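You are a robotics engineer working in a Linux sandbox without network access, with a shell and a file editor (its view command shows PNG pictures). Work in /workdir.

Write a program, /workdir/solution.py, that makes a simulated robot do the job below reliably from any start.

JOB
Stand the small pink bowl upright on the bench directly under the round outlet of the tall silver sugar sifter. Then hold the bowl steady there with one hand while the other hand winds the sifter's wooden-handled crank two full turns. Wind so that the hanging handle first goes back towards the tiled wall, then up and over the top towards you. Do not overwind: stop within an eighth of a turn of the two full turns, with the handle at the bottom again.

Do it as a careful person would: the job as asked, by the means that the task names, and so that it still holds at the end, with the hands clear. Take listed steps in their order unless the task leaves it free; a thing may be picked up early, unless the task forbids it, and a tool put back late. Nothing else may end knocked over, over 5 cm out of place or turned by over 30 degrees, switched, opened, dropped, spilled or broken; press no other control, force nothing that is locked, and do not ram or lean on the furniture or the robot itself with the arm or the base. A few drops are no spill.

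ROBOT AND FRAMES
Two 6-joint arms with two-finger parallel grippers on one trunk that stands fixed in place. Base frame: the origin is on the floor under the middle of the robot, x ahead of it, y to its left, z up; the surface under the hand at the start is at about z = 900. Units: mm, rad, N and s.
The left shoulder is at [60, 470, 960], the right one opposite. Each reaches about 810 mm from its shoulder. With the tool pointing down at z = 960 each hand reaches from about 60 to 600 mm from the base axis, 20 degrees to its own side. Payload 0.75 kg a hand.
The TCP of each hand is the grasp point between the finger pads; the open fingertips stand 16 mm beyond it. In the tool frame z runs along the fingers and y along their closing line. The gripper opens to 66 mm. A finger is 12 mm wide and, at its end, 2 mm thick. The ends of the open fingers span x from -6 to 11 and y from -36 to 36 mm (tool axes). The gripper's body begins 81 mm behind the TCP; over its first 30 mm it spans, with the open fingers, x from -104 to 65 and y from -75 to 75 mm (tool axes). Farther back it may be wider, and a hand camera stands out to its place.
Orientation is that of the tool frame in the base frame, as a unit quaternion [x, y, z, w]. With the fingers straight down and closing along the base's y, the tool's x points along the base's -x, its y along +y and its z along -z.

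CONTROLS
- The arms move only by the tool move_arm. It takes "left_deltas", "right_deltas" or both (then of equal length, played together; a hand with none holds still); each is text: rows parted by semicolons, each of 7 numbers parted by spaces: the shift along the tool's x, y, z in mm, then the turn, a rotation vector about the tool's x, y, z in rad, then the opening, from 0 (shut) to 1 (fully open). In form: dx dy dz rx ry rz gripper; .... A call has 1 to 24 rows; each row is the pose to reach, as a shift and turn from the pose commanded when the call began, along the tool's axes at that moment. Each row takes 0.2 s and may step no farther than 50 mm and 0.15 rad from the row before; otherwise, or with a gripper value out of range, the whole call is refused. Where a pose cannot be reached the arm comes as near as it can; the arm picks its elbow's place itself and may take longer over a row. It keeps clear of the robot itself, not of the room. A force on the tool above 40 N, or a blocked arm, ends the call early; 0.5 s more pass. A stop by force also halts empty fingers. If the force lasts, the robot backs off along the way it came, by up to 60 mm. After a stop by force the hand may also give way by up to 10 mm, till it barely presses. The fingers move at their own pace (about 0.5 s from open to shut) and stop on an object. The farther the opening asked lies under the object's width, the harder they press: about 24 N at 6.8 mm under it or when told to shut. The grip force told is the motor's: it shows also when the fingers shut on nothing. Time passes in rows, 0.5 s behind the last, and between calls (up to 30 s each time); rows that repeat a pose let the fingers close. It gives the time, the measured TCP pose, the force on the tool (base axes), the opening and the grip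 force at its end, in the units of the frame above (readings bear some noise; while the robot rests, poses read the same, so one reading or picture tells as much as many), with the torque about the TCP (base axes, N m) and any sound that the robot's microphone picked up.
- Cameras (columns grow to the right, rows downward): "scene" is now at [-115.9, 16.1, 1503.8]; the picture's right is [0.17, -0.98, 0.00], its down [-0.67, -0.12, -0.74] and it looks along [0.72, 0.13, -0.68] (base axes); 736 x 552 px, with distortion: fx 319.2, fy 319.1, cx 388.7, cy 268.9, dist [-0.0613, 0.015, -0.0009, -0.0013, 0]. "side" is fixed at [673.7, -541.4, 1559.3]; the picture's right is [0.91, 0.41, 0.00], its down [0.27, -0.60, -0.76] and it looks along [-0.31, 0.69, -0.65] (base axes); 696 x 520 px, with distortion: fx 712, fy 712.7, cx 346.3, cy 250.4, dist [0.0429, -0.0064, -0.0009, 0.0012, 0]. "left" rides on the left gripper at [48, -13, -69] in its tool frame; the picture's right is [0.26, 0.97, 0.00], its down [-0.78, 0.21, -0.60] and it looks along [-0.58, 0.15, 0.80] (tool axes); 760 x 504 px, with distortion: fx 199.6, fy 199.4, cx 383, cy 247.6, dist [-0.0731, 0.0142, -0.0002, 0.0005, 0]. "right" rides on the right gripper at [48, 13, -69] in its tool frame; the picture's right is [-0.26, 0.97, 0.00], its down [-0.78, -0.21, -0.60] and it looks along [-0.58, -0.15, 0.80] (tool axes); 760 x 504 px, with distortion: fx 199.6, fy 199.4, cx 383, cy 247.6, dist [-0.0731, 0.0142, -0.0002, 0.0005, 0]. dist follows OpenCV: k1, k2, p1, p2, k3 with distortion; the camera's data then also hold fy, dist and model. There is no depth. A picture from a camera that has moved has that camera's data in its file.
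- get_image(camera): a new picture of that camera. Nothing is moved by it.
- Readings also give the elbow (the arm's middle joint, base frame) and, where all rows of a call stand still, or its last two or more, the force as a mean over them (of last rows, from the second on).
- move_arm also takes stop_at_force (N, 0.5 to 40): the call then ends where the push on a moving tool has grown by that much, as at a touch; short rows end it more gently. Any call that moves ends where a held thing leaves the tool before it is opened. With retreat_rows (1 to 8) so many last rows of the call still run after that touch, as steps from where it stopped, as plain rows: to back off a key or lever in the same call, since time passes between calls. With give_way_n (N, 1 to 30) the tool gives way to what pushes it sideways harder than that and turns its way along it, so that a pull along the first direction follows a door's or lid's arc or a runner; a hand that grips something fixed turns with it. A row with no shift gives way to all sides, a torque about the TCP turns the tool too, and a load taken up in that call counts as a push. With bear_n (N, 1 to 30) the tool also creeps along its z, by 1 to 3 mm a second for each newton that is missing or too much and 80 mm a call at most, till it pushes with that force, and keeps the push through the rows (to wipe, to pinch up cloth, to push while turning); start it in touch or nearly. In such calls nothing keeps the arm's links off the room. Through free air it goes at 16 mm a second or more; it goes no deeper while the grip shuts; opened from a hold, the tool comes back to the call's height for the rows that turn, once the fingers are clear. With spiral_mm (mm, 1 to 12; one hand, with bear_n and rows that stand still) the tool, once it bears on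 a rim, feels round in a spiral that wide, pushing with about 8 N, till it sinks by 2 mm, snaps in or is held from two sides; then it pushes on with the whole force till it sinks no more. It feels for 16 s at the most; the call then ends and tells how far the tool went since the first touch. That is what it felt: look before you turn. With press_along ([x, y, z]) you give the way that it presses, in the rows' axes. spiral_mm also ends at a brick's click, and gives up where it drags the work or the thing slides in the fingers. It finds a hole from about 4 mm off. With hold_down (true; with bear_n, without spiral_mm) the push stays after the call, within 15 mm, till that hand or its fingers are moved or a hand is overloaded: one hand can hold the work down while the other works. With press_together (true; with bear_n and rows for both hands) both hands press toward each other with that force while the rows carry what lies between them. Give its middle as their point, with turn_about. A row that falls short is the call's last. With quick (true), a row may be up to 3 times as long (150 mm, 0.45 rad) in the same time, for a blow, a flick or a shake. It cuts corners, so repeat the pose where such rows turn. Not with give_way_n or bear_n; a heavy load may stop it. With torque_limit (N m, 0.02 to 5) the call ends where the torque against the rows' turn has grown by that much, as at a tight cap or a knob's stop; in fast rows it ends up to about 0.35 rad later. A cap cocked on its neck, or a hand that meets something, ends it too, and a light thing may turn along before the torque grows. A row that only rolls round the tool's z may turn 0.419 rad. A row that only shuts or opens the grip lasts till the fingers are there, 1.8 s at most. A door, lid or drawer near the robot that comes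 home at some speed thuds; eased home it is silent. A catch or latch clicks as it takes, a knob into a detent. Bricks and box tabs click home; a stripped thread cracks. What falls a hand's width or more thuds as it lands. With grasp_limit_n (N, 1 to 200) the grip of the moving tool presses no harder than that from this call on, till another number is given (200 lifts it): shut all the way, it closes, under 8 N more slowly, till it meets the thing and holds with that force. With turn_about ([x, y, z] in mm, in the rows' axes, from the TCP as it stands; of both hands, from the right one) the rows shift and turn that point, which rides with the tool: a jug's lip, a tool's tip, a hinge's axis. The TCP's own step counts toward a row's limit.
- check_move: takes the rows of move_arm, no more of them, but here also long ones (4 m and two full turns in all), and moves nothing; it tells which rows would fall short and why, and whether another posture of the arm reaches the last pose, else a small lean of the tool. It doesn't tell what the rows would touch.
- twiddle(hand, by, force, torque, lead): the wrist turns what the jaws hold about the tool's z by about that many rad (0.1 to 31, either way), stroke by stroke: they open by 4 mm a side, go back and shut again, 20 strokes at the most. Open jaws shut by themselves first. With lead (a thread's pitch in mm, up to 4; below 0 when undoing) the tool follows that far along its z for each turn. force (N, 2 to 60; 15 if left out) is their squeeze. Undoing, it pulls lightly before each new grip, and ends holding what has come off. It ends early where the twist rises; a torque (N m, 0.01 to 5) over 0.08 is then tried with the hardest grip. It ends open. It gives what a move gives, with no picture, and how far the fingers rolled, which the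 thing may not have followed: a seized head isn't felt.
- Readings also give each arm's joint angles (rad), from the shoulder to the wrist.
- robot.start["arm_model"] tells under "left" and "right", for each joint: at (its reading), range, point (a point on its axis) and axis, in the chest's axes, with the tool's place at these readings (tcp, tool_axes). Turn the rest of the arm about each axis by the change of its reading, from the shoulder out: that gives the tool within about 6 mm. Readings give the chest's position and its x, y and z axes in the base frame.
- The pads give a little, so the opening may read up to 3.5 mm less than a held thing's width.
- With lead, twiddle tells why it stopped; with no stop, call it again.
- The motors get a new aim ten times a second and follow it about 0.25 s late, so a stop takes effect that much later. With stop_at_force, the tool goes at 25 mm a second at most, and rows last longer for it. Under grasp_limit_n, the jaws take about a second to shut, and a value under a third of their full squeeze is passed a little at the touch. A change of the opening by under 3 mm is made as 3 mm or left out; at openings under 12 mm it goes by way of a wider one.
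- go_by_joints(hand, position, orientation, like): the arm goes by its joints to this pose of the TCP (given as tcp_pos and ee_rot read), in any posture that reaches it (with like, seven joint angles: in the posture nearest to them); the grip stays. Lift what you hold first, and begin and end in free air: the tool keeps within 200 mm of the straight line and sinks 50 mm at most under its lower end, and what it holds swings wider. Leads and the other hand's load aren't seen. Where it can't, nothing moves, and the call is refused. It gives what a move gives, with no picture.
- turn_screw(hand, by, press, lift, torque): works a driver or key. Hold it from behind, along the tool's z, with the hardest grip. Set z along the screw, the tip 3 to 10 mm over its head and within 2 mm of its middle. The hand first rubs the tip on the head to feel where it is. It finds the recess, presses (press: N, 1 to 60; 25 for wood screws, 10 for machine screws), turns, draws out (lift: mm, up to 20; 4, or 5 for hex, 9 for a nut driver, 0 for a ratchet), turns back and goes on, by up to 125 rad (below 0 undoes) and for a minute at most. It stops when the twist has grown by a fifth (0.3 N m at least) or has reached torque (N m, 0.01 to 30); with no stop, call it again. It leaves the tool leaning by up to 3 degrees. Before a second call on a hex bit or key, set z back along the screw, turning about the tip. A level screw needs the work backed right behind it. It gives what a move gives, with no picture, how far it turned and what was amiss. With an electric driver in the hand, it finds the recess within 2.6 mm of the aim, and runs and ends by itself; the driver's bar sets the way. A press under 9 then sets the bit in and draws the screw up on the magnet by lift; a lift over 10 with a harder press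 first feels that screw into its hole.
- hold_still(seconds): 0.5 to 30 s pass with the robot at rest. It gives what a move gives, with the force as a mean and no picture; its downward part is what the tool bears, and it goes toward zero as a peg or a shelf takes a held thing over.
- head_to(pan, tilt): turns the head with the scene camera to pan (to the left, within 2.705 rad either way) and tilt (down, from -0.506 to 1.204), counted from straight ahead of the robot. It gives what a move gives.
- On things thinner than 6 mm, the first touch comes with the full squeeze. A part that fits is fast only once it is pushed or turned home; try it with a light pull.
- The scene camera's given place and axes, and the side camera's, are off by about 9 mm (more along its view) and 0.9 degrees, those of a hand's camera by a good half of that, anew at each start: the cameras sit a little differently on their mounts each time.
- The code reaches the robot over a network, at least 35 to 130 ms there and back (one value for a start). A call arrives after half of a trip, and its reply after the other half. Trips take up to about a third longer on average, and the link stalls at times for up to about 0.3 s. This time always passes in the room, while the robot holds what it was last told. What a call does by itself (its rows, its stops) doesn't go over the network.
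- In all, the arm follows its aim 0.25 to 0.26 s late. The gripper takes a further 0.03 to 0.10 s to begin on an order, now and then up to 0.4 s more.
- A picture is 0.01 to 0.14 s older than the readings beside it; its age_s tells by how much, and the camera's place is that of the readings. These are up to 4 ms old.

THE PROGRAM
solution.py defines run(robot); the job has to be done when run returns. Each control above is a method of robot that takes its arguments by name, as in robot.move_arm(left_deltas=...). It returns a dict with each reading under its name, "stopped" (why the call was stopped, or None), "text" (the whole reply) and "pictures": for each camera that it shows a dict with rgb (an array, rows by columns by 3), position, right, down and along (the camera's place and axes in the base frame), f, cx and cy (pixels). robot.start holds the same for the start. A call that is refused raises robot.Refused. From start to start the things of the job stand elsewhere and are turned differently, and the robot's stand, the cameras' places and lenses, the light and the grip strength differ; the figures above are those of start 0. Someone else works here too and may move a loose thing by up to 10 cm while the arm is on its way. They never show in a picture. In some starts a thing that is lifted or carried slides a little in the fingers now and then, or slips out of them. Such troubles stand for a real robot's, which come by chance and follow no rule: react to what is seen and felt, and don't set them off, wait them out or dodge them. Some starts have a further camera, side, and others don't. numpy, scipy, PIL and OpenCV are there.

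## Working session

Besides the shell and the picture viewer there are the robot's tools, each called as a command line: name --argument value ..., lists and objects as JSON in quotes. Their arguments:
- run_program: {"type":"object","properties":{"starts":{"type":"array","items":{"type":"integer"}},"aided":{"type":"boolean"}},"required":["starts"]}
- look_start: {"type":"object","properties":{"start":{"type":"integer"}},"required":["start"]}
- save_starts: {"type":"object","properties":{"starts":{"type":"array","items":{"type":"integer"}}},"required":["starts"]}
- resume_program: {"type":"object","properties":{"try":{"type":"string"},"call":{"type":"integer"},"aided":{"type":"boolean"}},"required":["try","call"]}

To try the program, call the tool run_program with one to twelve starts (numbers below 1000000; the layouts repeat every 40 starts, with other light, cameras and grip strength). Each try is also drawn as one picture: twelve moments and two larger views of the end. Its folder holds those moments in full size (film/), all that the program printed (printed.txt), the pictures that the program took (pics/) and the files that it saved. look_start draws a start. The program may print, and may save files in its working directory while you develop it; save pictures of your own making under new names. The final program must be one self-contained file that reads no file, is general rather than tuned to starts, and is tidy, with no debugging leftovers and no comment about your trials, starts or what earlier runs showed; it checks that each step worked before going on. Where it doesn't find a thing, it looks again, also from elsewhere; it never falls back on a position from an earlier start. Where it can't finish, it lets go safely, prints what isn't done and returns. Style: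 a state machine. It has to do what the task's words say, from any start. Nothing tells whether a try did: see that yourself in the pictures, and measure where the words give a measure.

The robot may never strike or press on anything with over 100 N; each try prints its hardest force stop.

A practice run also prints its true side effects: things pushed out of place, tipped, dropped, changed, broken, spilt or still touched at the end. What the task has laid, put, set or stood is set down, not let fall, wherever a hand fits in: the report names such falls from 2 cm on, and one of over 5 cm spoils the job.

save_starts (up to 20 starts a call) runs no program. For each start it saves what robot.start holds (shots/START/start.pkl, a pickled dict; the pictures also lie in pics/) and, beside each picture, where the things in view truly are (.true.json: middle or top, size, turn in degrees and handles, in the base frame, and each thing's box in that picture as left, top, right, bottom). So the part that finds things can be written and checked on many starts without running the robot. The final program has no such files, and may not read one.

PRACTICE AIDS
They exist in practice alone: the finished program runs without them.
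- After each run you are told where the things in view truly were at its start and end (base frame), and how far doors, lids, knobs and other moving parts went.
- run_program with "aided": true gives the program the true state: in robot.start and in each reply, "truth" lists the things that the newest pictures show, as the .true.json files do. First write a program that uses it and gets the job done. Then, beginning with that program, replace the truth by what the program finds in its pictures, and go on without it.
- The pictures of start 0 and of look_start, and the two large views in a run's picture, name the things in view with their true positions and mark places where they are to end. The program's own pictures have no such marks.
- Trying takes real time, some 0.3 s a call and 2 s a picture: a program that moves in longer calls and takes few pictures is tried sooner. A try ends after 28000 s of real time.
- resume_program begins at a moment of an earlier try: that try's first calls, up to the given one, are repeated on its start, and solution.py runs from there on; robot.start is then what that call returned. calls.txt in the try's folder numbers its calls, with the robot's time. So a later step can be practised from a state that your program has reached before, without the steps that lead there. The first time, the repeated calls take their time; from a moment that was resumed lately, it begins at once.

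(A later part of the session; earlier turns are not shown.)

```bash
cd /workdir; ls -la . dev; cat dev/core.py
```

```text
.:
total 76
drwxr-xr-x  7 agent agent  4096 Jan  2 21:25 .
drwxr-xr-x 22 root  root   4096 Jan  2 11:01 ..
drwxr-xr-x  2 agent agent  4096 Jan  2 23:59 dev
drwxr-xr-x  2 agent agent  4096 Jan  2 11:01 pics
drwxr-xr-x 25 agent agent  4096 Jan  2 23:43 runs
drwxr-xr-x 42 agent agent  4096 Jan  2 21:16 shots
-rw-r--r--  1 agent agent 46184 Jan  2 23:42 solution.py
drwxr-xr-x  3 agent agent  4096 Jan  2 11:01 start0

dev:
total 6124
drwxr-xr-x 2 agent agent    4096 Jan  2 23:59 .
drwxr-xr-x 7 agent agent    4096 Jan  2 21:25 ..
-rw-r--r-- 1 agent agent    2106 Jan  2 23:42 bowl.py
-rw-r--r-- 1 agent agent     698 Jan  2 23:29 build.py
-rw-r--r-- 1 agent agent   10200 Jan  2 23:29 core.py
-rw-r--r-- 1 agent agent    1028 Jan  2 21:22 crop.py
-rw-r--r-- 1 agent agent    1446 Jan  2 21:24 e1.py
-rw-r--r-- 1 agent agent    1709 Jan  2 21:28 e2.py
-rw-r--r-- 1 agent agent    1435 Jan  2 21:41 e3.py
-rw-r--r-- 1 agent agent    3822 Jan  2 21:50 e4.py
-rw-r--r-- 1 agent agent     882 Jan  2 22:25 e5.py
-rw-r--r-- 1 agent agent    1679 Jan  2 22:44 e6.py
-rw-r--r-- 1 agent agent    4123 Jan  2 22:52 fingers.pkl
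-rw-r--r-- 1 agent agent    1611 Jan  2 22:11 fitw.py
-rw-r--r-- 1 agent agent     787 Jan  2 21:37 id1.py
-rw-r--r-- 1 agent agent    1385 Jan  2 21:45 id2.py
-rw-r--r-- 1 agent agent   10719 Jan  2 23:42 job.py
-rw-r--r-- 1 agent agent    1178 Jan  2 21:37 kin.py
-rw-r--r-- 1 agent agent    1356 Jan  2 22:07 lag.py
-rw-r--r-- 1 agent agent     244 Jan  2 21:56 lg.py
-rw-r--r-- 1 agent agent    4457 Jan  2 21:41 lib0.py
-rw-r--r-- 1 agent agent 1818199 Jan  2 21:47 m1.png
-rw-r--r-- 1 agent agent 4266108 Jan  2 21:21 m2.png
-rw-r--r-- 1 agent agent     497 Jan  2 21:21 mont.py
-rw-r--r-- 1 agent agent    1502 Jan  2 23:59 off.py
-rw-r--r-- 1 agent agent     565 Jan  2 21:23 ov.py
-rw-r--r-- 1 agent agent   14767 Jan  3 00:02 see.py
-rw-r--r-- 1 agent agent    5192 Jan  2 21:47 shape.py
-rw-r--r-- 1 agent agent    4423 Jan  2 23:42 spy.py
-rw-r--r-- 1 agent agent    3629 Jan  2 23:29 stroke.py
-rw-r--r-- 1 agent agent     780 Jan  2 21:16 summ.py
-rw-r--r-- 1 agent agent     563 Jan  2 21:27 tile.py
-rw-r--r-- 1 agent agent    1770 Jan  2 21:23 tri.py
-rw-r--r-- 1 agent agent    2735 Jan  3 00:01 vis.py
-rw-r--r-- 1 agent agent     921 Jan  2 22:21 wind0.py
-rw-r--r-- 1 agent agent    3366 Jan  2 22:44 wind1.py
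import cv2
import numpy as np
from scipy.spatial import ConvexHull
from scipy.spatial.transform import Rotation

UP = np.array([0.0, 0.0, 1.0])
LEFT = np.array([0.0, 1.0, 0.0])
FULL_GAP = 66.0
BENCH = 900.0


def unit(v):
    return np.asarray(v, float) / np.linalg.norm(v)


def turn(rotvec):
    return cv2.Rodrigues(np.asarray(rotvec, float))[0]


def rotvec(matrix):
    return Rotation.from_matrix(matrix).as_rotvec()


def tool_frame(along, closing):
    """Tool axes as columns, for fingers that point `along` and shut on `closing`."""
    z = unit(along)
    y = unit(closing - z * (closing @ z))
    return np.column_stack([np.cross(y, z), y, z])


def heading(azimuth, dip=0.0):
    """Unit vector at an azimuth, dipping below the level (degrees)."""
    a, d = np.radians([azimuth, dip])
    return np.array([np.cos(a) * np.cos(d), np.sin(a) * np.cos(d), -np.sin(d)])


class Arm:
    """One arm: kinematics, and moves that allow for its sag and friction."""

    JOINTS = [0, 1, 3, 4, 5, 6]
    # Per joint: yield (rad / N m), sag (rad / N m of weight), friction (rad, rad / N m).
    YIELD = 1 / np.array([180.0, 208.0, 370.0, 60.0, 87.0, 30.0])
    SAG = np.array([0, 2.7, 1.3, 0, 5.0, 0]) / 1000
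    DRAG = np.array([2.5, 12.0, 9.5, 0, 5.0, 0]) / 1000
    LOAD_DRAG = np.array([0.85, 0.85, 0, 0, 0, 0]) / 1000

    def __init__(self, rig, side):
        self.rig, self.side = rig, side
        model, chest = rig.robot.start["arm_model"][side], np.array(rig.now["chest position"])
        self.home = np.array(model["at"])[self.JOINTS]
        self.limits = np.array(model["range"])[self.JOINTS]
        self.points = np.array(model["point"])[self.JOINTS] + chest
        self.axes = np.array([unit(model["axis"][j]) for j in self.JOINTS])
        self.tcp = np.array(model["tcp"]) + chest
        self.tool = Rotation.from_matrix(np.array(model["tool_axes"]).T).as_matrix()
        self.shoulder = self.points[1]
        upper, fore = self.points[2] - self.points[1], self.points[4] - self.points[2]
        self.wrist_reach = np.linalg.norm(upper) + np.linalg.norm(fore)
        self.hand_length = np.linalg.norm(self.tcp - self.points[4])
        self.reach = self.wrist_reach + self.hand_length
        self.straight = self.home[2] - np.arccos(unit(upper) @ unit(fore))
        self.opening = self.gap / FULL_GAP
        self.resync()

    @property
    def position(self):
        return np.array(self.rig.now[self.side + "_tcp_pos"])

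    @property
    def frame(self):
        return Rotation.from_quat(self.rig.now[self.side + "_ee_rot"]).as_matrix()

    @property
    def angles(self):
        return np.array(self.rig.now[self.side + "_joint angles"])[self.JOINTS]

    @property
    def gap(self):
        return self.rig.now[self.side + "_finger_gap"]

    def resync(self):
        """Take the measured pose as the commanded one, as the robot does after a stop."""
        self.sent = (self.position, self.frame)
        self.goal = self.angles
        self.way = np.zeros(6)
        self.trim = np.zeros(3)

    def anchor(self):
        """In free air: command the present pose outright, so that the command is known."""
        pose = self.aim(self.goal, np.zeros(3))
        try:
            self.rig.call("go_by_joints", hand=self.side, position=pose[0].tolist(),
                          orientation=Rotation.from_matrix(pose[1]).as_quat().tolist(),
                          like=list(self.rig.now[self.side + "_joint angles"]))
            self.sent = pose
        except self.rig.robot.Refused:
            pass

    def forward(self, q):
        """TCP, tool axes, Jacobian and joint places at the angles q."""
        r, t, points, axes = np.eye(3), np.zeros(3), [], []
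        for point, axis, angle in zip(self.points, self.axes, q - self.home):
            points.append(r @ point + t)
            axes.append(r @ axis)
            step = turn(axes[-1] * angle)
            r, t = step @ r, step @ (t - points[-1]) + points[-1]
        tcp, points, axes = r @ self.tcp + t, np.array(points), np.array(axes)
        return tcp, r @ self.tool, np.vstack([np.cross(axes, tcp - points).T, axes.T]), points

    def solve(self, position, frame, seed):
        """Elbow-up angles near `seed` for a pose, and by how many mm they miss it."""
        q, weight = np.array(seed, float), np.array([1, 1, 1, 200, 200, 200.0])
        low, high = self.limits[:, 0] + 0.03, self.limits[:, 1] - 0.03
        low[2] = self.straight + 0.04
        for _ in range(50):
            tcp, axes, jacobian, _ = self.forward(q)
            miss = weight * np.r_[position - tcp, rotvec(frame @ axes.T)]
            jacobian = jacobian * weight[:, None]
            step = np.linalg.solve(jacobian.T @ jacobian + 25 * np.eye(6), jacobian.T @ miss)
            q = np.clip(q + step * min(1.0, 0.3 / (abs(step).max() + 1e-9)), low, high)
            if np.linalg.norm(miss) < 0.05:
                break
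        return q, np.linalg.norm(miss)

    def aim(self, q, push):
        """The pose to command so that the arm comes to rest at q, pushing with `push` (N)."""
        tcp, _, jacobian, points = self.forward(q)
        weight = np.zeros(6)
        for last, kg, place in ((1, 0.8, (points[1] + points[2]) / 2),
                                (2, 1.1, (points[2] + points[4]) / 2),
                                (4, 1.1, 0.6 * points[4] + 0.4 * tcp)):
            torque = (np.cross(place - points, UP * kg * 9.81e-3) * jacobian[3:].T).sum(1)
            weight[:last + 1] += torque[:last + 1]
        work = jacobian[:3].T @ push / 1000
        drag = self.DRAG + self.LOAD_DRAG * abs(weight + work)
        return self.forward(q + self.SAG * weight + self.YIELD * work + self.way * drag)[:2]

    def row(self, pose):
        position, frame = self.sent
        values = [*(frame.T @ (pose[0] - position)), *rotvec(frame.T @ pose[1]), self.opening]
        return " ".join("%.4f" % v for v in values)

    def send(self, poses, **options):
        """Command these poses, one a row. False if the robot stopped on the way."""
        rows, last = [], self.sent
        for pose in poses:
            shift, spin = pose[0] - last[0], rotvec(last[1].T @ pose[1])
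            parts = int(max(np.linalg.norm(shift) / 48, np.linalg.norm(spin) / 0.145)) + 1
            rows += [(last[0] + shift * k / parts, last[1] @ turn(spin * k / parts))
                     for k in range(1, parts + 1)]
            last = pose
        for first in range(0, len(rows), 24):
            batch = rows[first:first + 24]
            text = "; ".join(self.row(pose) for pose in batch)
            reply = self.rig.call("move_arm", **{self.side + "_deltas": text}, **options)
            self.sent = batch[-1]
            if reply["stopped"]:
                self.resync()
                return False
        return True

    def follow(self, path, pushes=None, **options):
        """Go through a list of joint angles."""
        poses = []
        for k, q in enumerate(path):
            moving = abs(q - self.goal) > 5e-4
            self.way = np.where(moving, np.sign(q - self.goal), self.way)
            if moving[1] != moving[2]:
                self.way[1:3] = np.where(moving[1:3], 1, 0.5) * self.way[1 if moving[1] else 2]
            self.goal = q
            poses.append(self.aim(q, np.zeros(3) if pushes is None else pushes[k]))
        return self.send(poses, **options)

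    def swing(self, q):
        """Go to the angles q by turning every joint evenly.

        Near full stretch, shoulder and elbow turning against each other read as a great force,
        so there they take turns, the one that lifts first.
        """
        corners, change = [self.goal], q - self.goal
        stairs = int(abs(change[2]) / 0.22) + 1
        for step in np.linspace(self.goal, q, stairs + 1)[1:]:
            if change[1] * change[2] < 0 and min(step[2], corners[-1][2]) < 0.85:
                lowering = np.arange(6) == (1 if change[1] > 0 else 2)
                corners += [np.where(lowering, corners[-1], step)] * 2 + [step]
            corners.append(step)
        path = []
        for a, b in zip(corners[:-1], corners[1:]):
            travel = np.linalg.norm(self.forward(b)[0] - self.forward(a)[0])
            path += list(np.linspace(a, b, int(max(abs(b - a).max() / 0.11, travel / 36)) + 2)[1:])
        self.trim = np.zeros(3)
        return self.follow(path)

    def plan(self, poses):
        path, q = [], self.goal
        for position, frame in poses:
            q, _ = self.solve(position, frame, q)
            path.append(q)
        return path

    def line(self, position, frame, stride=20.0, **options):
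        """Move the TCP straight to a pose."""
        start, axes = self.forward(self.goal)[:2]
        shift, spin = position + self.trim - start, rotvec(axes.T @ frame)
        steps = int(max(np.linalg.norm(shift) / stride, np.linalg.norm(spin) / 0.1)) + 1
        poses = [(start + shift * k / steps, axes @ turn(spin * k / steps))
                 for k in range(1, steps + 1)]
        return self.follow(self.plan(poses), **options)

    def settle(self, position, frame, within=2.0, stride=20.0):
        """Move straight to a pose and correct until the readings agree with it."""
        for _ in range(4):
            if not self.line(position, frame, stride):
                return False
            miss = position - self.position
            if np.linalg.norm(miss) < within:
                break
            self.trim = np.clip(self.trim + 0.8 * miss, -15, 15)
        return np.linalg.norm(miss) < 3 * within + 4

    def grip(self, gap, force=None):
        """Open or shut the fingers where the hand is."""
        self.opening = gap / FULL_GAP
        options = {} if force is None else {"grasp_limit_n": force}
        return self.send([self.sent] * 2, **options)


class Rig:
    """The robot with its newest readings."""

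    def __init__(self, robot):
        self.robot, self.now = robot, robot.start
        self.left, self.right = Arm(self, "left"), Arm(self, "right")

    def call(self, name, **arguments):
        reply = getattr(self.robot, name)(**arguments)
        self.now = {**self.now, **reply}
        return reply
```

```bash
cd /workdir; cat dev/see.py
```

```text
class View:
    """A picture, freed of its distortion, with maps of its edges by direction."""

    WAYS = 12

    def __init__(self, picture):
        rgb, self.focal = picture["rgb"], picture["f"]
        self.position = np.array(picture["position"], float)
        self.axes = Rotation.from_matrix(
            np.array([picture[k] for k in ("right", "down", "along")]).T).as_matrix()
        lens = np.array([[self.focal, 0, picture["cx"]],
                         [0, picture.get("fy", self.focal), picture["cy"]], [0, 0, 1]])
        self.size = np.array(rgb.shape[1::-1]) + 60
        ideal = np.array([[self.focal, 0, self.size[0] / 2], [0, self.focal, self.size[1] / 2], [0, 0, 1]])
        maps = cv2.initUndistortRectifyMap(lens, np.array(picture.get("dist", [0.0] * 5)), None, ideal,
                                           tuple(int(n) for n in self.size), cv2.CV_32FC1)
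        self.rgb = cv2.remap(rgb.astype(np.float32), *maps, cv2.INTER_LINEAR, borderMode=cv2.BORDER_REPLICATE)
        self.seen = cv2.remap(np.ones(rgb.shape[:2], np.uint8), *maps, cv2.INTER_NEAREST) > 0
        self.seen[[0, -1]] = self.seen[:, [0, -1]] = False
        self.white = np.percentile(self.rgb[self.seen].mean(1), 85)
        self.log = cv2.GaussianBlur(np.log(self.rgb + 0.12 * self.white), (0, 0), 0.9)
        black = cv2.GaussianBlur(self.rgb.max(2), (0, 0), 1.5) < 0.22 * self.white
        self.dark = cv2.dilate(black.astype(np.uint8), np.ones((5, 5))) > 0

    def project(self, points):
        local = (points - self.position) @ self.axes
        return local[..., :2] / np.maximum(local[..., 2:], 5) * self.focal + self.size / 2

    def rotate(self, rotation, pivot):
        self.position, self.axes = pivot + rotation @ (self.position - pivot), rotation @ self.axes

    def lookup(self, image, pixels, layer=None):
        u, v = np.moveaxis(np.clip(np.rint(pixels), 0, self.size - 1).astype(int), -1, 0)
        return image[v, u] if layer is None else image[layer, v, u]

    def directions(self, ends):
        """Which map of edges goes with each piece of a line, given by the pixels of its ends."""
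        way = ends[..., 1, :] - ends[..., 0, :]
        return np.rint(np.arctan2(way[..., 0], -way[..., 1]) / np.pi * self.WAYS).astype(int) % self.WAYS

    def edges(self, image, hidden=None):
        """For each direction of a normal, how clearly an edge lies at each pixel (0 to 1)."""
        gx, gy = (cv2.Sobel(image, -1, *order, scale=0.125) for order in ((1, 0), (0, 1)))
        xx, xy, yy = (gx * gx).sum(2), (gx * gy).sum(2), (gy * gy).sum(2)
        floor = 0.02 ** 2 + 0.8 * cv2.GaussianBlur(xx + yy, (0, 0), 2.5)
        unknown = ~self.seen if hidden is None else ~self.seen | hidden
        layers = []
        for a in np.arange(self.WAYS) * np.pi / self.WAYS:
            c, s = np.float32([np.cos(a), np.sin(a)])
            across = c * c * xx + 2 * c * s * xy + s * s * yy
            layer = np.maximum(across - 5 * (xx + yy - across), 0) / (0.5 * (xx + yy) + floor)
            layers.append(np.where(unknown, np.float32(0.15), np.minimum(layer, 1)))
        return layers


def fit(view, layers, outline, place, count, blurs=(4, 3, 2, 1.5, 1, 0.7, 0.5, 0.5), tries=6000):
    """Fit a model's edges to a picture by drawing its parameters ever more narrowly.

    The `count` parameters are in units of their expected spread. outline(x) gives the edges in
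    sight, as short pieces, and place(pieces, x) puts these where the parameters x say.
    Returns the best parameters and the mean clearness of the edges there.
    """
    random = np.random.default_rng(0)
    best, spread, kept = np.zeros(count), 1.3 * np.eye(count), np.zeros((1, count))
    for blur in blurs:
        pieces = outline(best)
        ends = view.project(place(pieces, best))
        pixels, layer = ends.mean(1), view.directions(ends)
        slopes = np.stack([view.project(place(pieces, best + 0.1 * step)).mean(1) - pixels
                           for step in np.eye(count)]).astype(np.float32) * 10
        maps = np.stack([cv2.GaussianBlur(m, (0, 0), blur) for m in layers])
        drawn = kept[random.integers(len(kept), size=tries)] + random.normal(size=(tries, count)) @ spread
        drawn[:len(kept)] = kept
        shift = (drawn - best).astype(np.float32)
        u, v = (np.clip(shift @ slopes[..., k] + np.float32(pixels[:, k] + 0.5), 0, view.size[k] - 1)
                .astype(np.int32) for k in (0, 1))
        clearness = maps[layer, v, u].mean(1)
        order = np.argsort(0.004 / (1 + 0.4 * blur) * (drawn ** 2).sum(1) - clearness)
        kept, best = drawn[order[:40]], drawn[order[0]]
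        spread = 0.55 * np.linalg.cholesky(np.cov(kept.T) + 1e-6 * np.eye(count)).T
    return kept[:10].mean(0), float(clearness[order[0]])


def chain(corners, step):
    """A line through corners, cut into short pieces."""
    points = [p for a, b in zip(corners[:-1], corners[1:])
              for p in np.linspace(a, b, int(np.linalg.norm(np.subtract(b, a)) / step) + 2)[:-1]]
    points = np.array(points + [corners[-1]], float)
    return np.stack([points[:-1], points[1:]], 1)


FINGER_EDGE = [[16.9, 11.8, -16.0], [10.7, -0.4, 14.0], [0.0, 0.0, 14.0], [-8.0, 0.0, -26.0]]


def camera_offset(view, position, frame, gap):
    """How far (tool axes) a hand's camera sits from its stated place, by where it sees the fingers."""
    edge = chain(FINGER_EDGE, 1.5) + [0, gap / 2, 0]
    pieces = np.vstack([edge, edge * [1, -1, 1]])
    shade = np.minimum(view.rgb.max(2, keepdims=True) / view.white, 0.5).repeat(3, 2)
    layers = view.edges(cv2.GaussianBlur(0.5 * shade, (0, 0), 0.9))
    x, clearness = fit(view, layers, lambda x: pieces, lambda p, x: position + (p - 4.5 * x) @ frame.T, 3,
                       blurs=(6, 4, 3, 2, 1.5, 1, 0.7, 0.5), tries=3000)
    return 4.5 * x, clearness


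class Solid:
    """A convex body: the edges that it shows to an eye, and the points that it hides."""

    def __init__(self, points, step=4.0):
        hull = ConvexHull(points)
        self.normals, self.offsets = hull.equations[:, :3], hull.equations[:, 3]
        pieces, faces = [], []
        for face, (corners, beside) in enumerate(zip(hull.simplices, hull.neighbors)):
            for k, other in enumerate(beside):
                if other > face and self.normals[face] @ self.normals[other] < 0.9999:
                    pieces.append(chain(points[np.delete(corners, k)], step))
                    faces += [(face, other)] * len(pieces[-1])
        self.pieces, self.faces = np.vstack(pieces), np.array(faces)
        self.sharp = (self.normals[self.faces[:, 0]] * self.normals[self.faces[:, 1]]).sum(1) < 0.5

    def edges(self, eye):
        facing = (self.normals @ eye + self.offsets > 0)[self.faces].sum(1)
        return self.pieces[(facing == 1) | (self.sharp & (facing == 2))]

    def hides(self, eye, points):
        start, rate = self.normals @ eye + self.offsets + 0.3, (points - eye) @ self.normals.T + 1e-9
        enter = np.where(rate < 0, -start / rate, 0).max(1)
        leave = np.where(rate > 0, -start / rate, 1).min(1)
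        return enter < np.minimum(leave, 1)


RING = np.array([[np.cos(a), np.sin(a)] for a in np.arange(48) * np.pi / 24])


def turned(*profile, step=4.0):
    """An upright round body from (radius, height) pairs."""
    return Solid(np.array([[*(r * p), z] for r, z in profile for p in RING]), step)


def peg(radius, y0, y1, z, step):
    return Solid(np.array([[radius * c, y, z + radius * s] for y in (y0, y1) for c, s in RING[::2]]), step)


def block(xs, ys, zs):
    return Solid(np.array([[x, y, z] for x in xs for y in ys for z in zs], float))


# The sifter about the spot on the bench under its outlet, the crank about its axle, the bowl about its foot.
AXLE = np.array([0.0, 0.0, 200.0])
CRANK_RADIUS = 85.0
SIFTER = [turned((49.4, 225), (62, 330)), turned((51.7, 166), (51.7, 225)),
          block((50, 144), (-16, 16), (187, 212)), block((112, 144), (-16, 16), (11, 187)),
          block((93.5, 198.6), (-78, 78), (0, 11))]
CRANK = [peg(11.8, -127, -64, -CRANK_RADIUS, 1.5), peg(10, -67.4, -52, 0, 3.0),
         block((-7, 7), (-63, -57), (-CRANK_RADIUS, 0))]
BOWL_RADIUS, BOWL_HEIGHT = 41.1, 56.0
BOWL = [turned((24.6, 0), (33.0, 9), (37.7, 21.4), (BOWL_RADIUS, BOWL_HEIGHT - 1), step=2.0)]


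def outline(view, bodies, poses, first=0):
    """The edges in sight of each body (a list of solids) from the first on, in that body's own frame."""
    found = []
    for body, (axes, origin) in zip(bodies[first:], poses[first:]):
        pieces = np.vstack([solid.edges((view.position - origin) @ axes) for solid in body])
        points = pieces.mean(1) @ axes.T + origin
        shown = view.lookup(view.seen, view.project(points))
        for other, (other_axes, other_origin) in zip(bodies, poses):
            for solid in other:
                shown &= ~solid.hides((view.position - other_origin) @ other_axes,
                                      (points - other_origin) @ other_axes)
        found.append(pieces[shown])
    return found


def placed(pieces, poses):
    return np.vstack([part @ axes.T + origin for part, (axes, origin) in zip(pieces, poses)])


def match(view, layers, bodies, poses, count, **options):
    """Fit bodies whose poses are poses(x) to a picture."""
    return fit(view, layers, lambda x: outline(view, bodies, poses(x)),
               lambda pieces, x: placed(pieces, poses(x)), count, **options)


def sifter_poses(spot, angle, tilt=np.eye(3)):
    """Poses of the sifter and its crank."""
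    return [(tilt, spot), (tilt @ turn(-LEFT * np.radians(angle)), spot + tilt @ AXLE)]


def bench_grid(xs, ys, step):
    return np.array([[x, y, BENCH] for x in np.arange(*xs, step) for y in np.arange(*ys, step)])


def search_sifter(view):
    """The spot under the outlet from a picture of the whole bench, and how clear the match is."""
    layers = view.edges(view.log, view.dark)
    maps = np.stack([cv2.GaussianBlur(m, (0, 0), 1.5) for m in layers])
    shifts = np.vstack([bench_grid((-60, 60), (-60, 60), 5.0) + (z - BENCH) * UP for z in (-16, 0, 16)])
    found = []
    for middle in bench_grid((520, 800), (-300, 350), 120.0):
        poses = sifter_poses(middle, 0)
        pieces = placed(outline(view, [SIFTER, CRANK], poses), poses)[::2]
        scores = view.lookup(maps, view.project(pieces.mean(1) + shifts[:, None]),
                             view.directions(view.project(pieces))).mean(1)
        found.append((scores.max(), middle + shifts[scores.argmax()]))
    fits = []
    for _, spot in sorted(found, key=lambda f: -f[0])[:3]:
        def poses(x):
            return sifter_poses(spot + x[:3] * [12, 6, 10], 0, turn(x[3:] * 0.012))
        x, clearness = match(view, layers, [SIFTER, CRANK], poses, 6, blurs=(2, 1.5, 1, 0.7, 0.5), tries=2500)
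        fits.append((clearness, poses(x)[0][1]))
    clearness, spot = max(fits, key=lambda f: f[0])
    return spot, clearness


def bowl_layers(view):
    """Edge maps that favour the bowl's outline, and how pink each pixel is beside the bench's wood."""
    log = np.log(cv2.GaussianBlur(view.rgb, (0, 0), 1.0) + 2)
    pixels = view.project(bench_grid((330, 760), (-300, 400), 6.0))
    samples = view.lookup(log, pixels)[view.lookup(view.seen & ~view.dark, pixels)]
    low, high = np.percentile(samples[:, 1], [45, 85])
    wood = np.median(samples[(samples[:, 1] >= low) & (samples[:, 1] <= high)], 0)
    red, green, blue = np.moveaxis(log - wood, 2, 0)
    tint = red - green - 0.25 * (red - blue)
    pink = np.interp(tint, [0.02, 0.08, 0.22, 0.34], [0, 1, 1, -0.5]).astype(np.float32)
    pink[view.dark | ~view.seen] = np.nan
    return view.edges(np.dstack([view.log, 2 * np.clip(tint, -0.02, 0.14)]), view.dark), pink


def pinkness(view, pink, rims):
    """By how much the picture is pinker just inside these rims than outside them, where they show."""
    ring = np.c_[RING, np.zeros(len(RING))]
    rings = [view.lookup(pink, view.project(rims[:, None] + ring * r)) for r in (36, 22, 56)]
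    inner, middle, outer = (np.nansum(r, 1) / (np.isfinite(r).sum(1) + 6) for r in rings)
    return 0.7 * inner + 0.3 * middle - np.maximum(outer, 0)


def search_bowl(view, spots):
    """The foot of the bowl, standing at or near one of the spots; its axes; how clear and how pink it is."""
    layers, pink = bowl_layers(view)
    rims = spots + BOWL_HEIGHT * UP
    scores = pinkness(view, pink, rims)
    order = np.argsort(-scores)[:400]
    ring = np.c_[RING, np.zeros(len(RING))] * BOWL_RADIUS
    ends = view.project(rims[order, None, None] + np.stack([ring, np.roll(ring, 1, 0)], 1))
    maps = np.stack([cv2.GaussianBlur(m, (0, 0), 2.0) for m in layers])
    scores = scores[order] + 2 * view.lookup(maps, ends.mean(2), view.directions(ends)).mean(1)
    return fit_bowl(view, spots[order[scores.argmax()]], np.eye(3), 5, 3, (layers, pink))


def fit_bowl(view, foot, axes, shift, tilt, prepared=None):
    """Fit the bowl near a pose that is known to `shift` mm and `tilt` degrees."""
    layers, pink = prepared or bowl_layers(view)

    def poses(x):
        leaning = turn(np.radians(tilt) * np.r_[x[3:], 0]) @ axes
        return [(leaning, foot + (axes - leaning)[:, 2] * BOWL_HEIGHT + shift * x[:3])]

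    x, clearness = match(view, layers, [BOWL], poses, 5, tries=3000)
    axes, foot = poses(x)[0]
    return foot, axes, clearness, pinkness(view, pink, (foot + axes[:, 2] * BOWL_HEIGHT)[None])[0]


def crank_scores(view, layers, spot, lean, angles):
    """How well the crank's edges show at each of these angles."""
    maps, scores = np.stack([cv2.GaussianBlur(m, (0, 0), 1.5) for m in layers]), []
    for angle in angles:
        poses = sifter_poses(spot, angle, lean)
        ends = view.project(placed(outline(view, [SIFTER, CRANK], poses, 1), poses[1:]))
        ends = ends[~view.lookup(view.dark, ends.mean(1))]
        scores.append((view.lookup(maps, ends.mean(1), view.directions(ends)).sum() + 2) / (len(ends) + 20))
    return np.array(scores)


def fit_sifter(view, layers, pivot, spot, spread, angle, slack):
    """Fit sifter and crank in a hand's picture, which may be shifted and turned about the pivot.

    `spread` is a square root of the covariance of that shift and turn, `slack` the doubt about the angle.
    Returns the shift and turn as six numbers, the crank's angle and the clearness.
    """
    def poses(x):
        shift, lean = spread[:3] @ x[:6], turn(spread[3:] @ x[:6])
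        return sifter_poses(pivot + lean @ (spot + shift - pivot), angle + slack * x[6], lean)

    x, clearness = match(view, layers, [SIFTER, CRANK], poses, 7,
                         blurs=(5, 4, 3, 2.5, 2, 1.5, 1, 0.7, 0.5, 0.5), tries=8000)
    return spread @ x[:6], angle + slack * x[6], clearness
```

```bash
cd /workdir; cat dev/bowl.py dev/stroke.py
```

```text
FLARE = np.radians(7.0)
RIM_POSTURE = [0.6, 0.3, 1.5, -0.4, 0.8, -2.6]
HAND = np.array([[x, y, z] for xs, ys, zs in (((40, 60), (-22, -4), (-62, -82)),
                                              ((0, 22), (-75, -40, 0, 40, 75), (-81,)),
                                              ((30,), (-30, 0, 30), (-130, -190)))
                 for x in xs for y in ys for z in zs], float)


def rim_pose(arm, foot, dip):
    """TCP and tool axes for a pinch on the left side of the rim, with the hand's camera on top."""
    out = foot - arm.shoulder
    azimuth = np.degrees(np.arctan2(out[1], out[0])) + 16 * np.sign(arm.shoulder[1])
    side, along = heading(azimuth + 90), heading(azimuth, dip)
    closing = UP * np.sin(FLARE) - side * np.cos(FLARE)
    return (foot + side * 38.5 - heading(azimuth) * 2 + UP * (BOWL_HEIGHT - 3),
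            tool_frame(along - closing * (along @ closing), closing))


def clearance(position, frame, spot):
    """The least distance of the hand from the sifter's drum and hanging crank."""
    x, y, z = (HAND @ frame.T + position - spot).T
    beside, below = np.hypot(x, y) - np.interp(z, [225, 330], [52, 62]), 166 - z
    drum = np.where((beside > 0) & (below > 0), np.hypot(beside, below), np.maximum(beside, below))
    handle = np.linalg.norm([x, y - np.clip(y, -127, -64), z - 115], axis=0) - 12
    bar = np.linalg.norm([x, y + 60, z - np.clip(z, 115, 200)], axis=0) - 7
    return min(drum.min(), handle.min(), bar.min())


def choose_dip(arm, feet, spot, dips, margin):
    """The steepest dip at which the hand reaches a bowl at all these feet, clear of the sifter."""
    choices = []
    for dip in dips:
        poses = [rim_pose(arm, foot, dip) for foot in feet]
        solved = [arm.solve(*pose, RIM_POSTURE) for pose in poses]
        if all(miss < 1 for _, miss in solved):
            room = min(clearance(position + 10 * UP, frame, spot) for position, frame in poses)
            bend = min(q[2] for q, _ in solved)
            choices.append((min(room - margin, 0) + 20 * min(bend - 0.95, 0), dip))
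    return max(choices)[1] if choices else None


class Stroke:
    """Postures that carry the handle round with the elbow parked, so that only the wrist lifts.

    The hand hangs down over the near half of the circle, straightens towards the far point and
    bends up behind the handle to the top. There it has to let go and bend down again.
    """

    GRIP = -107.0
    TOP = 192.0

    def __init__(self, arm, spot):
        self.arm, self.spot = arm, spot
        out = spot + AXLE - arm.shoulder
        self.far = 90 + np.degrees(np.arctan2(out[2], out[0]))
        self.wrists = np.arange(-1.75, 1.75, 0.02)
        longest = self.distance(self.far)
        low, high = arm.straight + 0.1, 1.7
        for _ in range(12):
            self.elbow = (low + high) / 2
            if max(self.span(w) for w in self.wrists[50:95:2]) > longest:
                low = self.elbow
            else:
                high = self.elbow
        self.spans = np.array([self.span(w) for w in self.wrists])

    def point(self, angle, aside=0.0):
        a = np.radians(angle)
        return self.spot + AXLE + [CRANK_RADIUS * np.sin(a), self.GRIP - aside, -CRANK_RADIUS * np.cos(a)]

    def distance(self, angle, aside=0.0):
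        return np.linalg.norm(self.point(angle, aside) - self.arm.shoulder)

    def bent(self, wrist):
        return np.array([0.6, 0.6, self.elbow, 0.4 * np.tanh((wrist / 0.6) ** 3), wrist, 1.57])

    def span(self, wrist):
        return np.linalg.norm(self.arm.forward(self.bent(wrist))[0] - self.arm.shoulder)

    def wrist(self, angle, aside):
        top, distance = self.spans.argmax(), self.distance(angle, aside)
        shortest, longest = self.distance(self.far + 180), self.distance(self.far)
        distance -= (longest - self.spans[top]) * (max(0.0, distance - shortest) / (longest - shortest)) ** 3
        part = slice(top + 1) if angle > self.far else slice(None, top - 1, -1)
        return np.interp(distance, self.spans[part], self.wrists[part])

    def posture(self, angle, aside=0.0):
        """Joint angles at a crank angle, with the hand `aside` mm out along the handle's axis."""
        return self.pointed(self.wrist(angle, aside), self.point(angle, aside))

    def pointed(self, wrist, target):
        """With this wrist bend, the TCP on the line from the shoulder to the target."""
        arm, q, free = self.arm, self.bent(wrist), [0, 1]
        target = arm.shoulder + unit(target - arm.shoulder) * self.span(wrist)
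        lowest = arm.limits[1, 1] - 0.04
        for step in range(14):
            if step == 6 and q[1] > lowest:
                q[1], free = lowest, [0, 2, 4]
            tcp, axes, jacobian, _ = arm.forward(q)
            q[free] += np.linalg.lstsq(jacobian[:3, free], target - tcp, rcond=None)[0]
            q[5] += np.arctan(axes[1, 1] / axes[1, 0])
        return q

    def flip(self, angle, aside):
        """Postures from wrist up to wrist down, in a plane beside the handle's end."""
        target, path = self.point(angle, aside) - self.arm.shoulder, []
        for wrist in np.linspace(self.wrist(angle, aside), self.wrist(angle - 360, aside), 22)[1:]:
            stretch = np.sqrt((self.span(wrist) ** 2 - target[1] ** 2) / (target[0] ** 2 + target[2] ** 2))
            path.append(self.pointed(wrist, self.arm.shoulder + target * [stretch, 1, stretch]))
        return path

    def push(self, q, angle):
        """The force, mostly across the pads, that drives the crank with one newton."""
        tangent, closing = heading(0, -angle), self.arm.forward(q)[1][:, 1]
        share = tangent @ closing
        return (closing * share + 0.25 * tangent) / (share * share + 0.25)
```

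```bash
cd /workdir; cat dev/job.py
```

```text
class Job:
    """The job as a state machine: each state is a method that returns the next one."""

    REST = {"left": np.array([0.64, -0.49, 1.96, -0.1, 1.06, -2.8]),
            "right": np.array([0.37, -0.3, 2.43, -0.28, -0.6, 1.79])}
    GAZES = [(0.08, 0.65), (-0.15, 0.75), (0.3, 0.75)]
    GATE = np.array([-125.0, -20.0, 0.0])
    LIFT = 12.0
    TURNS = 720.0

    def __init__(self, robot):
        self.rig = Rig(robot)
        self.left, self.right = self.rig.left, self.rig.right
        self.left_eye, self.right_eye = Eye(self.left), Eye(self.right)
        self.bowl = self.stroke = None
        self.dip, self.homing = 60, False
        self.angle, self.laps, self.drive = 0.0, 0.0, 5.0

    def run(self):
        state, visits = self.survey, {}
        while state:
            visits[state] = visits.get(state, 0) + 1
            if visits[state] > 9:
                state = self.give_up("no success in the step " + state.__name__)
            note_state(self, state)  #dbg
            state = state()

    def give_up(self, reason):
        print("Not done:", reason)
        return self.finish

    def finish(self):
        return None

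    def overviews(self):
        for pan, tilt in self.GAZES:
            self.rig.call("head_to", pan=pan, tilt=tilt)
            yield View(self.rig.call("get_image", camera="scene")["pictures"]["scene"])

    def go(self, position, frame, within=2.0, stride=20.0):
        """Bring the left hand to a true pose."""
        return self.left.settle(position, self.left_eye.lean @ frame, within, stride)

    def see_bowl(self, view, spots):
        """Look for the bowl at these spots and note where it is."""
        foot, axes, clearness, pink = search_bowl(view, spots)
        note_bowl(self, view, foot, axes, clearness, pink)  #dbg
        if clearness < 0.25 or pink < 0.28:
            return False
        self.bowl = foot + (axes[:, 2] - UP) * BOWL_HEIGHT
        return True

    def watch(self, reach, sifter):
        """Take a picture with the left hand. Returns how far the bowl is from where it was thought, or None."""
        view, before = self.left_eye.look(), self.bowl
        if sifter:
            self.left_eye.sight(view, 0, 4, 1.5, 1)
        spots = bench_grid((-reach, reach), (-reach, reach), reach / 30) + before - BENCH * UP
        return np.linalg.norm(self.bowl - before) if self.see_bowl(view, spots) else None

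    def survey(self):
        """Take the hands out of the head's view and find the sifter."""
        for arm in (self.left, self.right):
            arm.anchor()
            arm.swing(self.REST[arm.side])
        for view in self.overviews():
            spot, clearness = search_sifter(view)
            print("scene sifter", spot, clearness)  #dbg
            if clearness > 0.3:
                self.left_eye.spot = self.right_eye.spot = spot
                return self.find_bowl
        return self.give_up("the sifter was not found")

    def find_bowl(self):
        """Look for the bowl with the head, then at it and the sifter with the left hand."""
        self.left.swing(self.REST["left"])
        spot = self.left_eye.spot
        spots = bench_grid((spot[0] - 420, spot[0] + 60), (spot[1] - 280, spot[1] + 320), 5.0)
        found = any(self.see_bowl(view, spots) for view in self.overviews())
        self.go(*rim_pose(self.left, spot + [-240, 90, 140], 25), 10, 30)
        view = self.left_eye.look()
        self.left_eye.sight(view, 0, 12, 3, 1)
        if self.see_bowl(view, spots) or found:
            return self.take_bowl
        return self.find_bowl

    def take_bowl(self):
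        """Come down on the rim in stages, looking again at each, and pinch it."""
        arm, spot = self.left, self.left_eye.spot
        offset = (self.bowl - spot)[:2]
        along = np.clip(offset @ self.GATE[:2] / (self.GATE @ self.GATE), 0, 1)
        self.homing = np.linalg.norm(offset - along * self.GATE[:2]) < 25
        if self.homing:
            self.dip = choose_dip(arm, np.linspace(self.bowl, spot, 4), spot, (36, 39, 42, 45), 8)
        else:
            self.dip = choose_dip(arm, np.linspace(self.bowl, spot + self.GATE, 4), spot, range(35, 61, 5), 20)
        print("dip", self.dip, "homing", self.homing)  #dbg
        if self.dip is None:
            return self.give_up("the bowl or its place is out of reach")
        arm.opening = 30 / FULL_GAP
        for back, reach in ((100, 150), (42, 120), (0, 60)):
            position, frame = rim_pose(arm, self.bowl, self.dip)
            if not self.go(position - back * frame[:, 2], frame, 2 + back / 20, 10 + back / 5):
                return self.back_off
            moved = self.watch(reach, self.homing)
            if moved is None:
                return self.back_off
            if moved > 12 + 0.2 * back:
                self.withdraw()
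                return self.take_bowl
        position, frame = rim_pose(arm, self.bowl, self.dip)
        if np.linalg.norm(position - arm.position) > 2.5:
            self.go(position, frame, 1.5)
        arm.grip(0, 20)
        return self.carry_bowl if arm.gap < 12 else self.back_off

    def withdraw(self):
        """Open the left hand and draw it out of the bowl."""
        arm = self.left
        if arm.opening == 0:
            arm.grip(30)
        position, frame = arm.position, arm.frame
        if position[2] < BENCH + BOWL_HEIGHT + 45:
            arm.line(position - 60 * frame[:, 2], frame, 12)
            arm.anchor()

    def back_off(self):
        """After a mishap: get clear of the bowl and look for it anew."""
        self.withdraw()
        if self.watch(150, False) is not None:
            return self.take_bowl
        self.left.line(self.left.position + [-60, 20, 60], self.left.frame)
        return self.find_bowl

    def carry_bowl(self):
        """Carry the bowl just above the bench, to the gate before the sifter or from there under the outlet."""
        arm, height = self.left, self.bowl[2]
        foot = self.bowl + self.LIFT * UP
        for _ in range(10):
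            if not self.go(*rim_pose(arm, foot, self.dip), 3, 12):
                return self.back_off
            self.bowl = foot
            moved = self.watch(30, self.homing)
            if moved is None or moved > 15:
                break
            rest = (self.left_eye.spot + (0 if self.homing else self.GATE) - self.bowl) * [1, 1, 0]
            if np.linalg.norm(rest) < (3 if self.homing else 10):
                break
            foot = foot + rest * min(1, 80 / np.linalg.norm(rest))
        drop = foot[2] - height
        if self.homing:
            drop = np.clip(self.bowl[2] - self.left_eye.spot[2], drop - 8, drop + 6)
        if not self.go(*rim_pose(arm, foot - (drop - 1) * UP, self.dip), 2, 4):
            return self.back_off
        self.bowl = self.bowl - drop * UP
        return self.check_bowl

    def check_bowl(self):
        """Let the bowl stand by itself and see where it is; under the outlet, take hold of it again."""
        arm = self.left
        arm.grip(30)
        if self.watch(40, self.homing) is None:
            return self.back_off
        miss = np.linalg.norm((self.bowl - self.left_eye.spot)[:2])
        print("miss", miss)  #dbg
        if miss > 8:
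            self.withdraw()
            return self.take_bowl
        arm.grip(0, 10)
        moved = self.watch(30, False)
        if moved is None or moved > 8:
            return self.back_off
        return self.take_handle

    def take_handle(self):
        """Bring the right hand beside the handle's end, slide it on along the handle and pinch."""
        arm, eye = self.right, self.right_eye
        arm.opening = 50 / FULL_GAP
        if self.stroke is None:
            eye.spot = self.left_eye.spot
            self.stroke = Stroke(arm, eye.spot)
            arm.swing(self.stroke.posture(0, 90))
            if self.see_crank(10, 3, 3) is None:
                return self.give_up("the crank was not found")
            self.stroke = Stroke(arm, eye.spot)
        phase = self.angle - self.laps
        arm.swing(self.stroke.posture(phase, 60))
        self.see_crank(5, 2.5, 6)
        phase = self.angle - self.laps
        if not arm.follow([self.stroke.posture(phase, aside) for aside in (45, 30, 15, 0)]):
            return self.drop_handle
        arm.grip(0, 6)
        print("handle gap", arm.gap)  #dbg
        return self.wind if 17 < arm.gap < 28 else self.drop_handle

    def see_crank(self, shift, tilt, slack):
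        angle = self.right_eye.sight(self.right_eye.look(), self.angle, shift, tilt, slack)
        if angle is not None:
            self.angle, self.stroke.spot = angle, self.right_eye.spot
        return angle

    def wind(self):
        """Carry the handle round in steps, checking each, up to the top or to the end of the two turns."""
        arm, stroke = self.right, self.stroke
        phase, end = self.angle - self.laps, min(stroke.TOP, self.TURNS - self.laps)
        for target in np.linspace(phase, end, int(abs(end - phase) / 31) + 2)[1:]:
            angles = np.linspace(phase, target, 5)[1:]
            path = [stroke.posture(a) for a in angles]
            pinch = 10 if -110 < target < 5 else 5
            went = arm.follow(path, [self.drive * stroke.push(q, a) for q, a in zip(path, angles)],
                              grasp_limit_n=pinch)
            phase, self.angle = target, target + self.laps
            self.see_crank(3, 1.5, 6 if went else 20)
            lag = target + self.laps - self.angle
            note_wind(self, target, lag)  #dbg
            if not went or abs(lag) > 20:
                break
            self.drive = np.clip(self.drive + 0.08 * lag, 2, 9)
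        return self.drop_handle

    def drop_handle(self):
        """Open the right hand and slide it off the handle's end; at the top, bend it down again."""
        arm, stroke = self.right, self.stroke
        phase = self.angle - self.laps
        arm.follow([stroke.posture(phase)] * 2)
        arm.grip(50)
        arm.follow([stroke.posture(phase, aside) for aside in (20, 45, 75)])
        arm.anchor()
        self.see_crank(5, 2, 6)
        if self.angle > self.TURNS - 15:
            return self.let_go
        if self.angle - self.laps > stroke.TOP - 20:
            arm.follow(stroke.flip(self.angle - self.laps, 75))
            self.laps += 360
        return self.take_handle

    def let_go(self):
        self.right.swing(self.REST["right"])
        self.withdraw()
        self.watch(40, True)
        self.left.line(self.left.position + [-80, 40, 50], self.left.frame)
        return self.finish


def run(robot):
    robot = spy = Spy(robot)  #dbg
    Job(robot).run()
    spy.save()  #dbg
```

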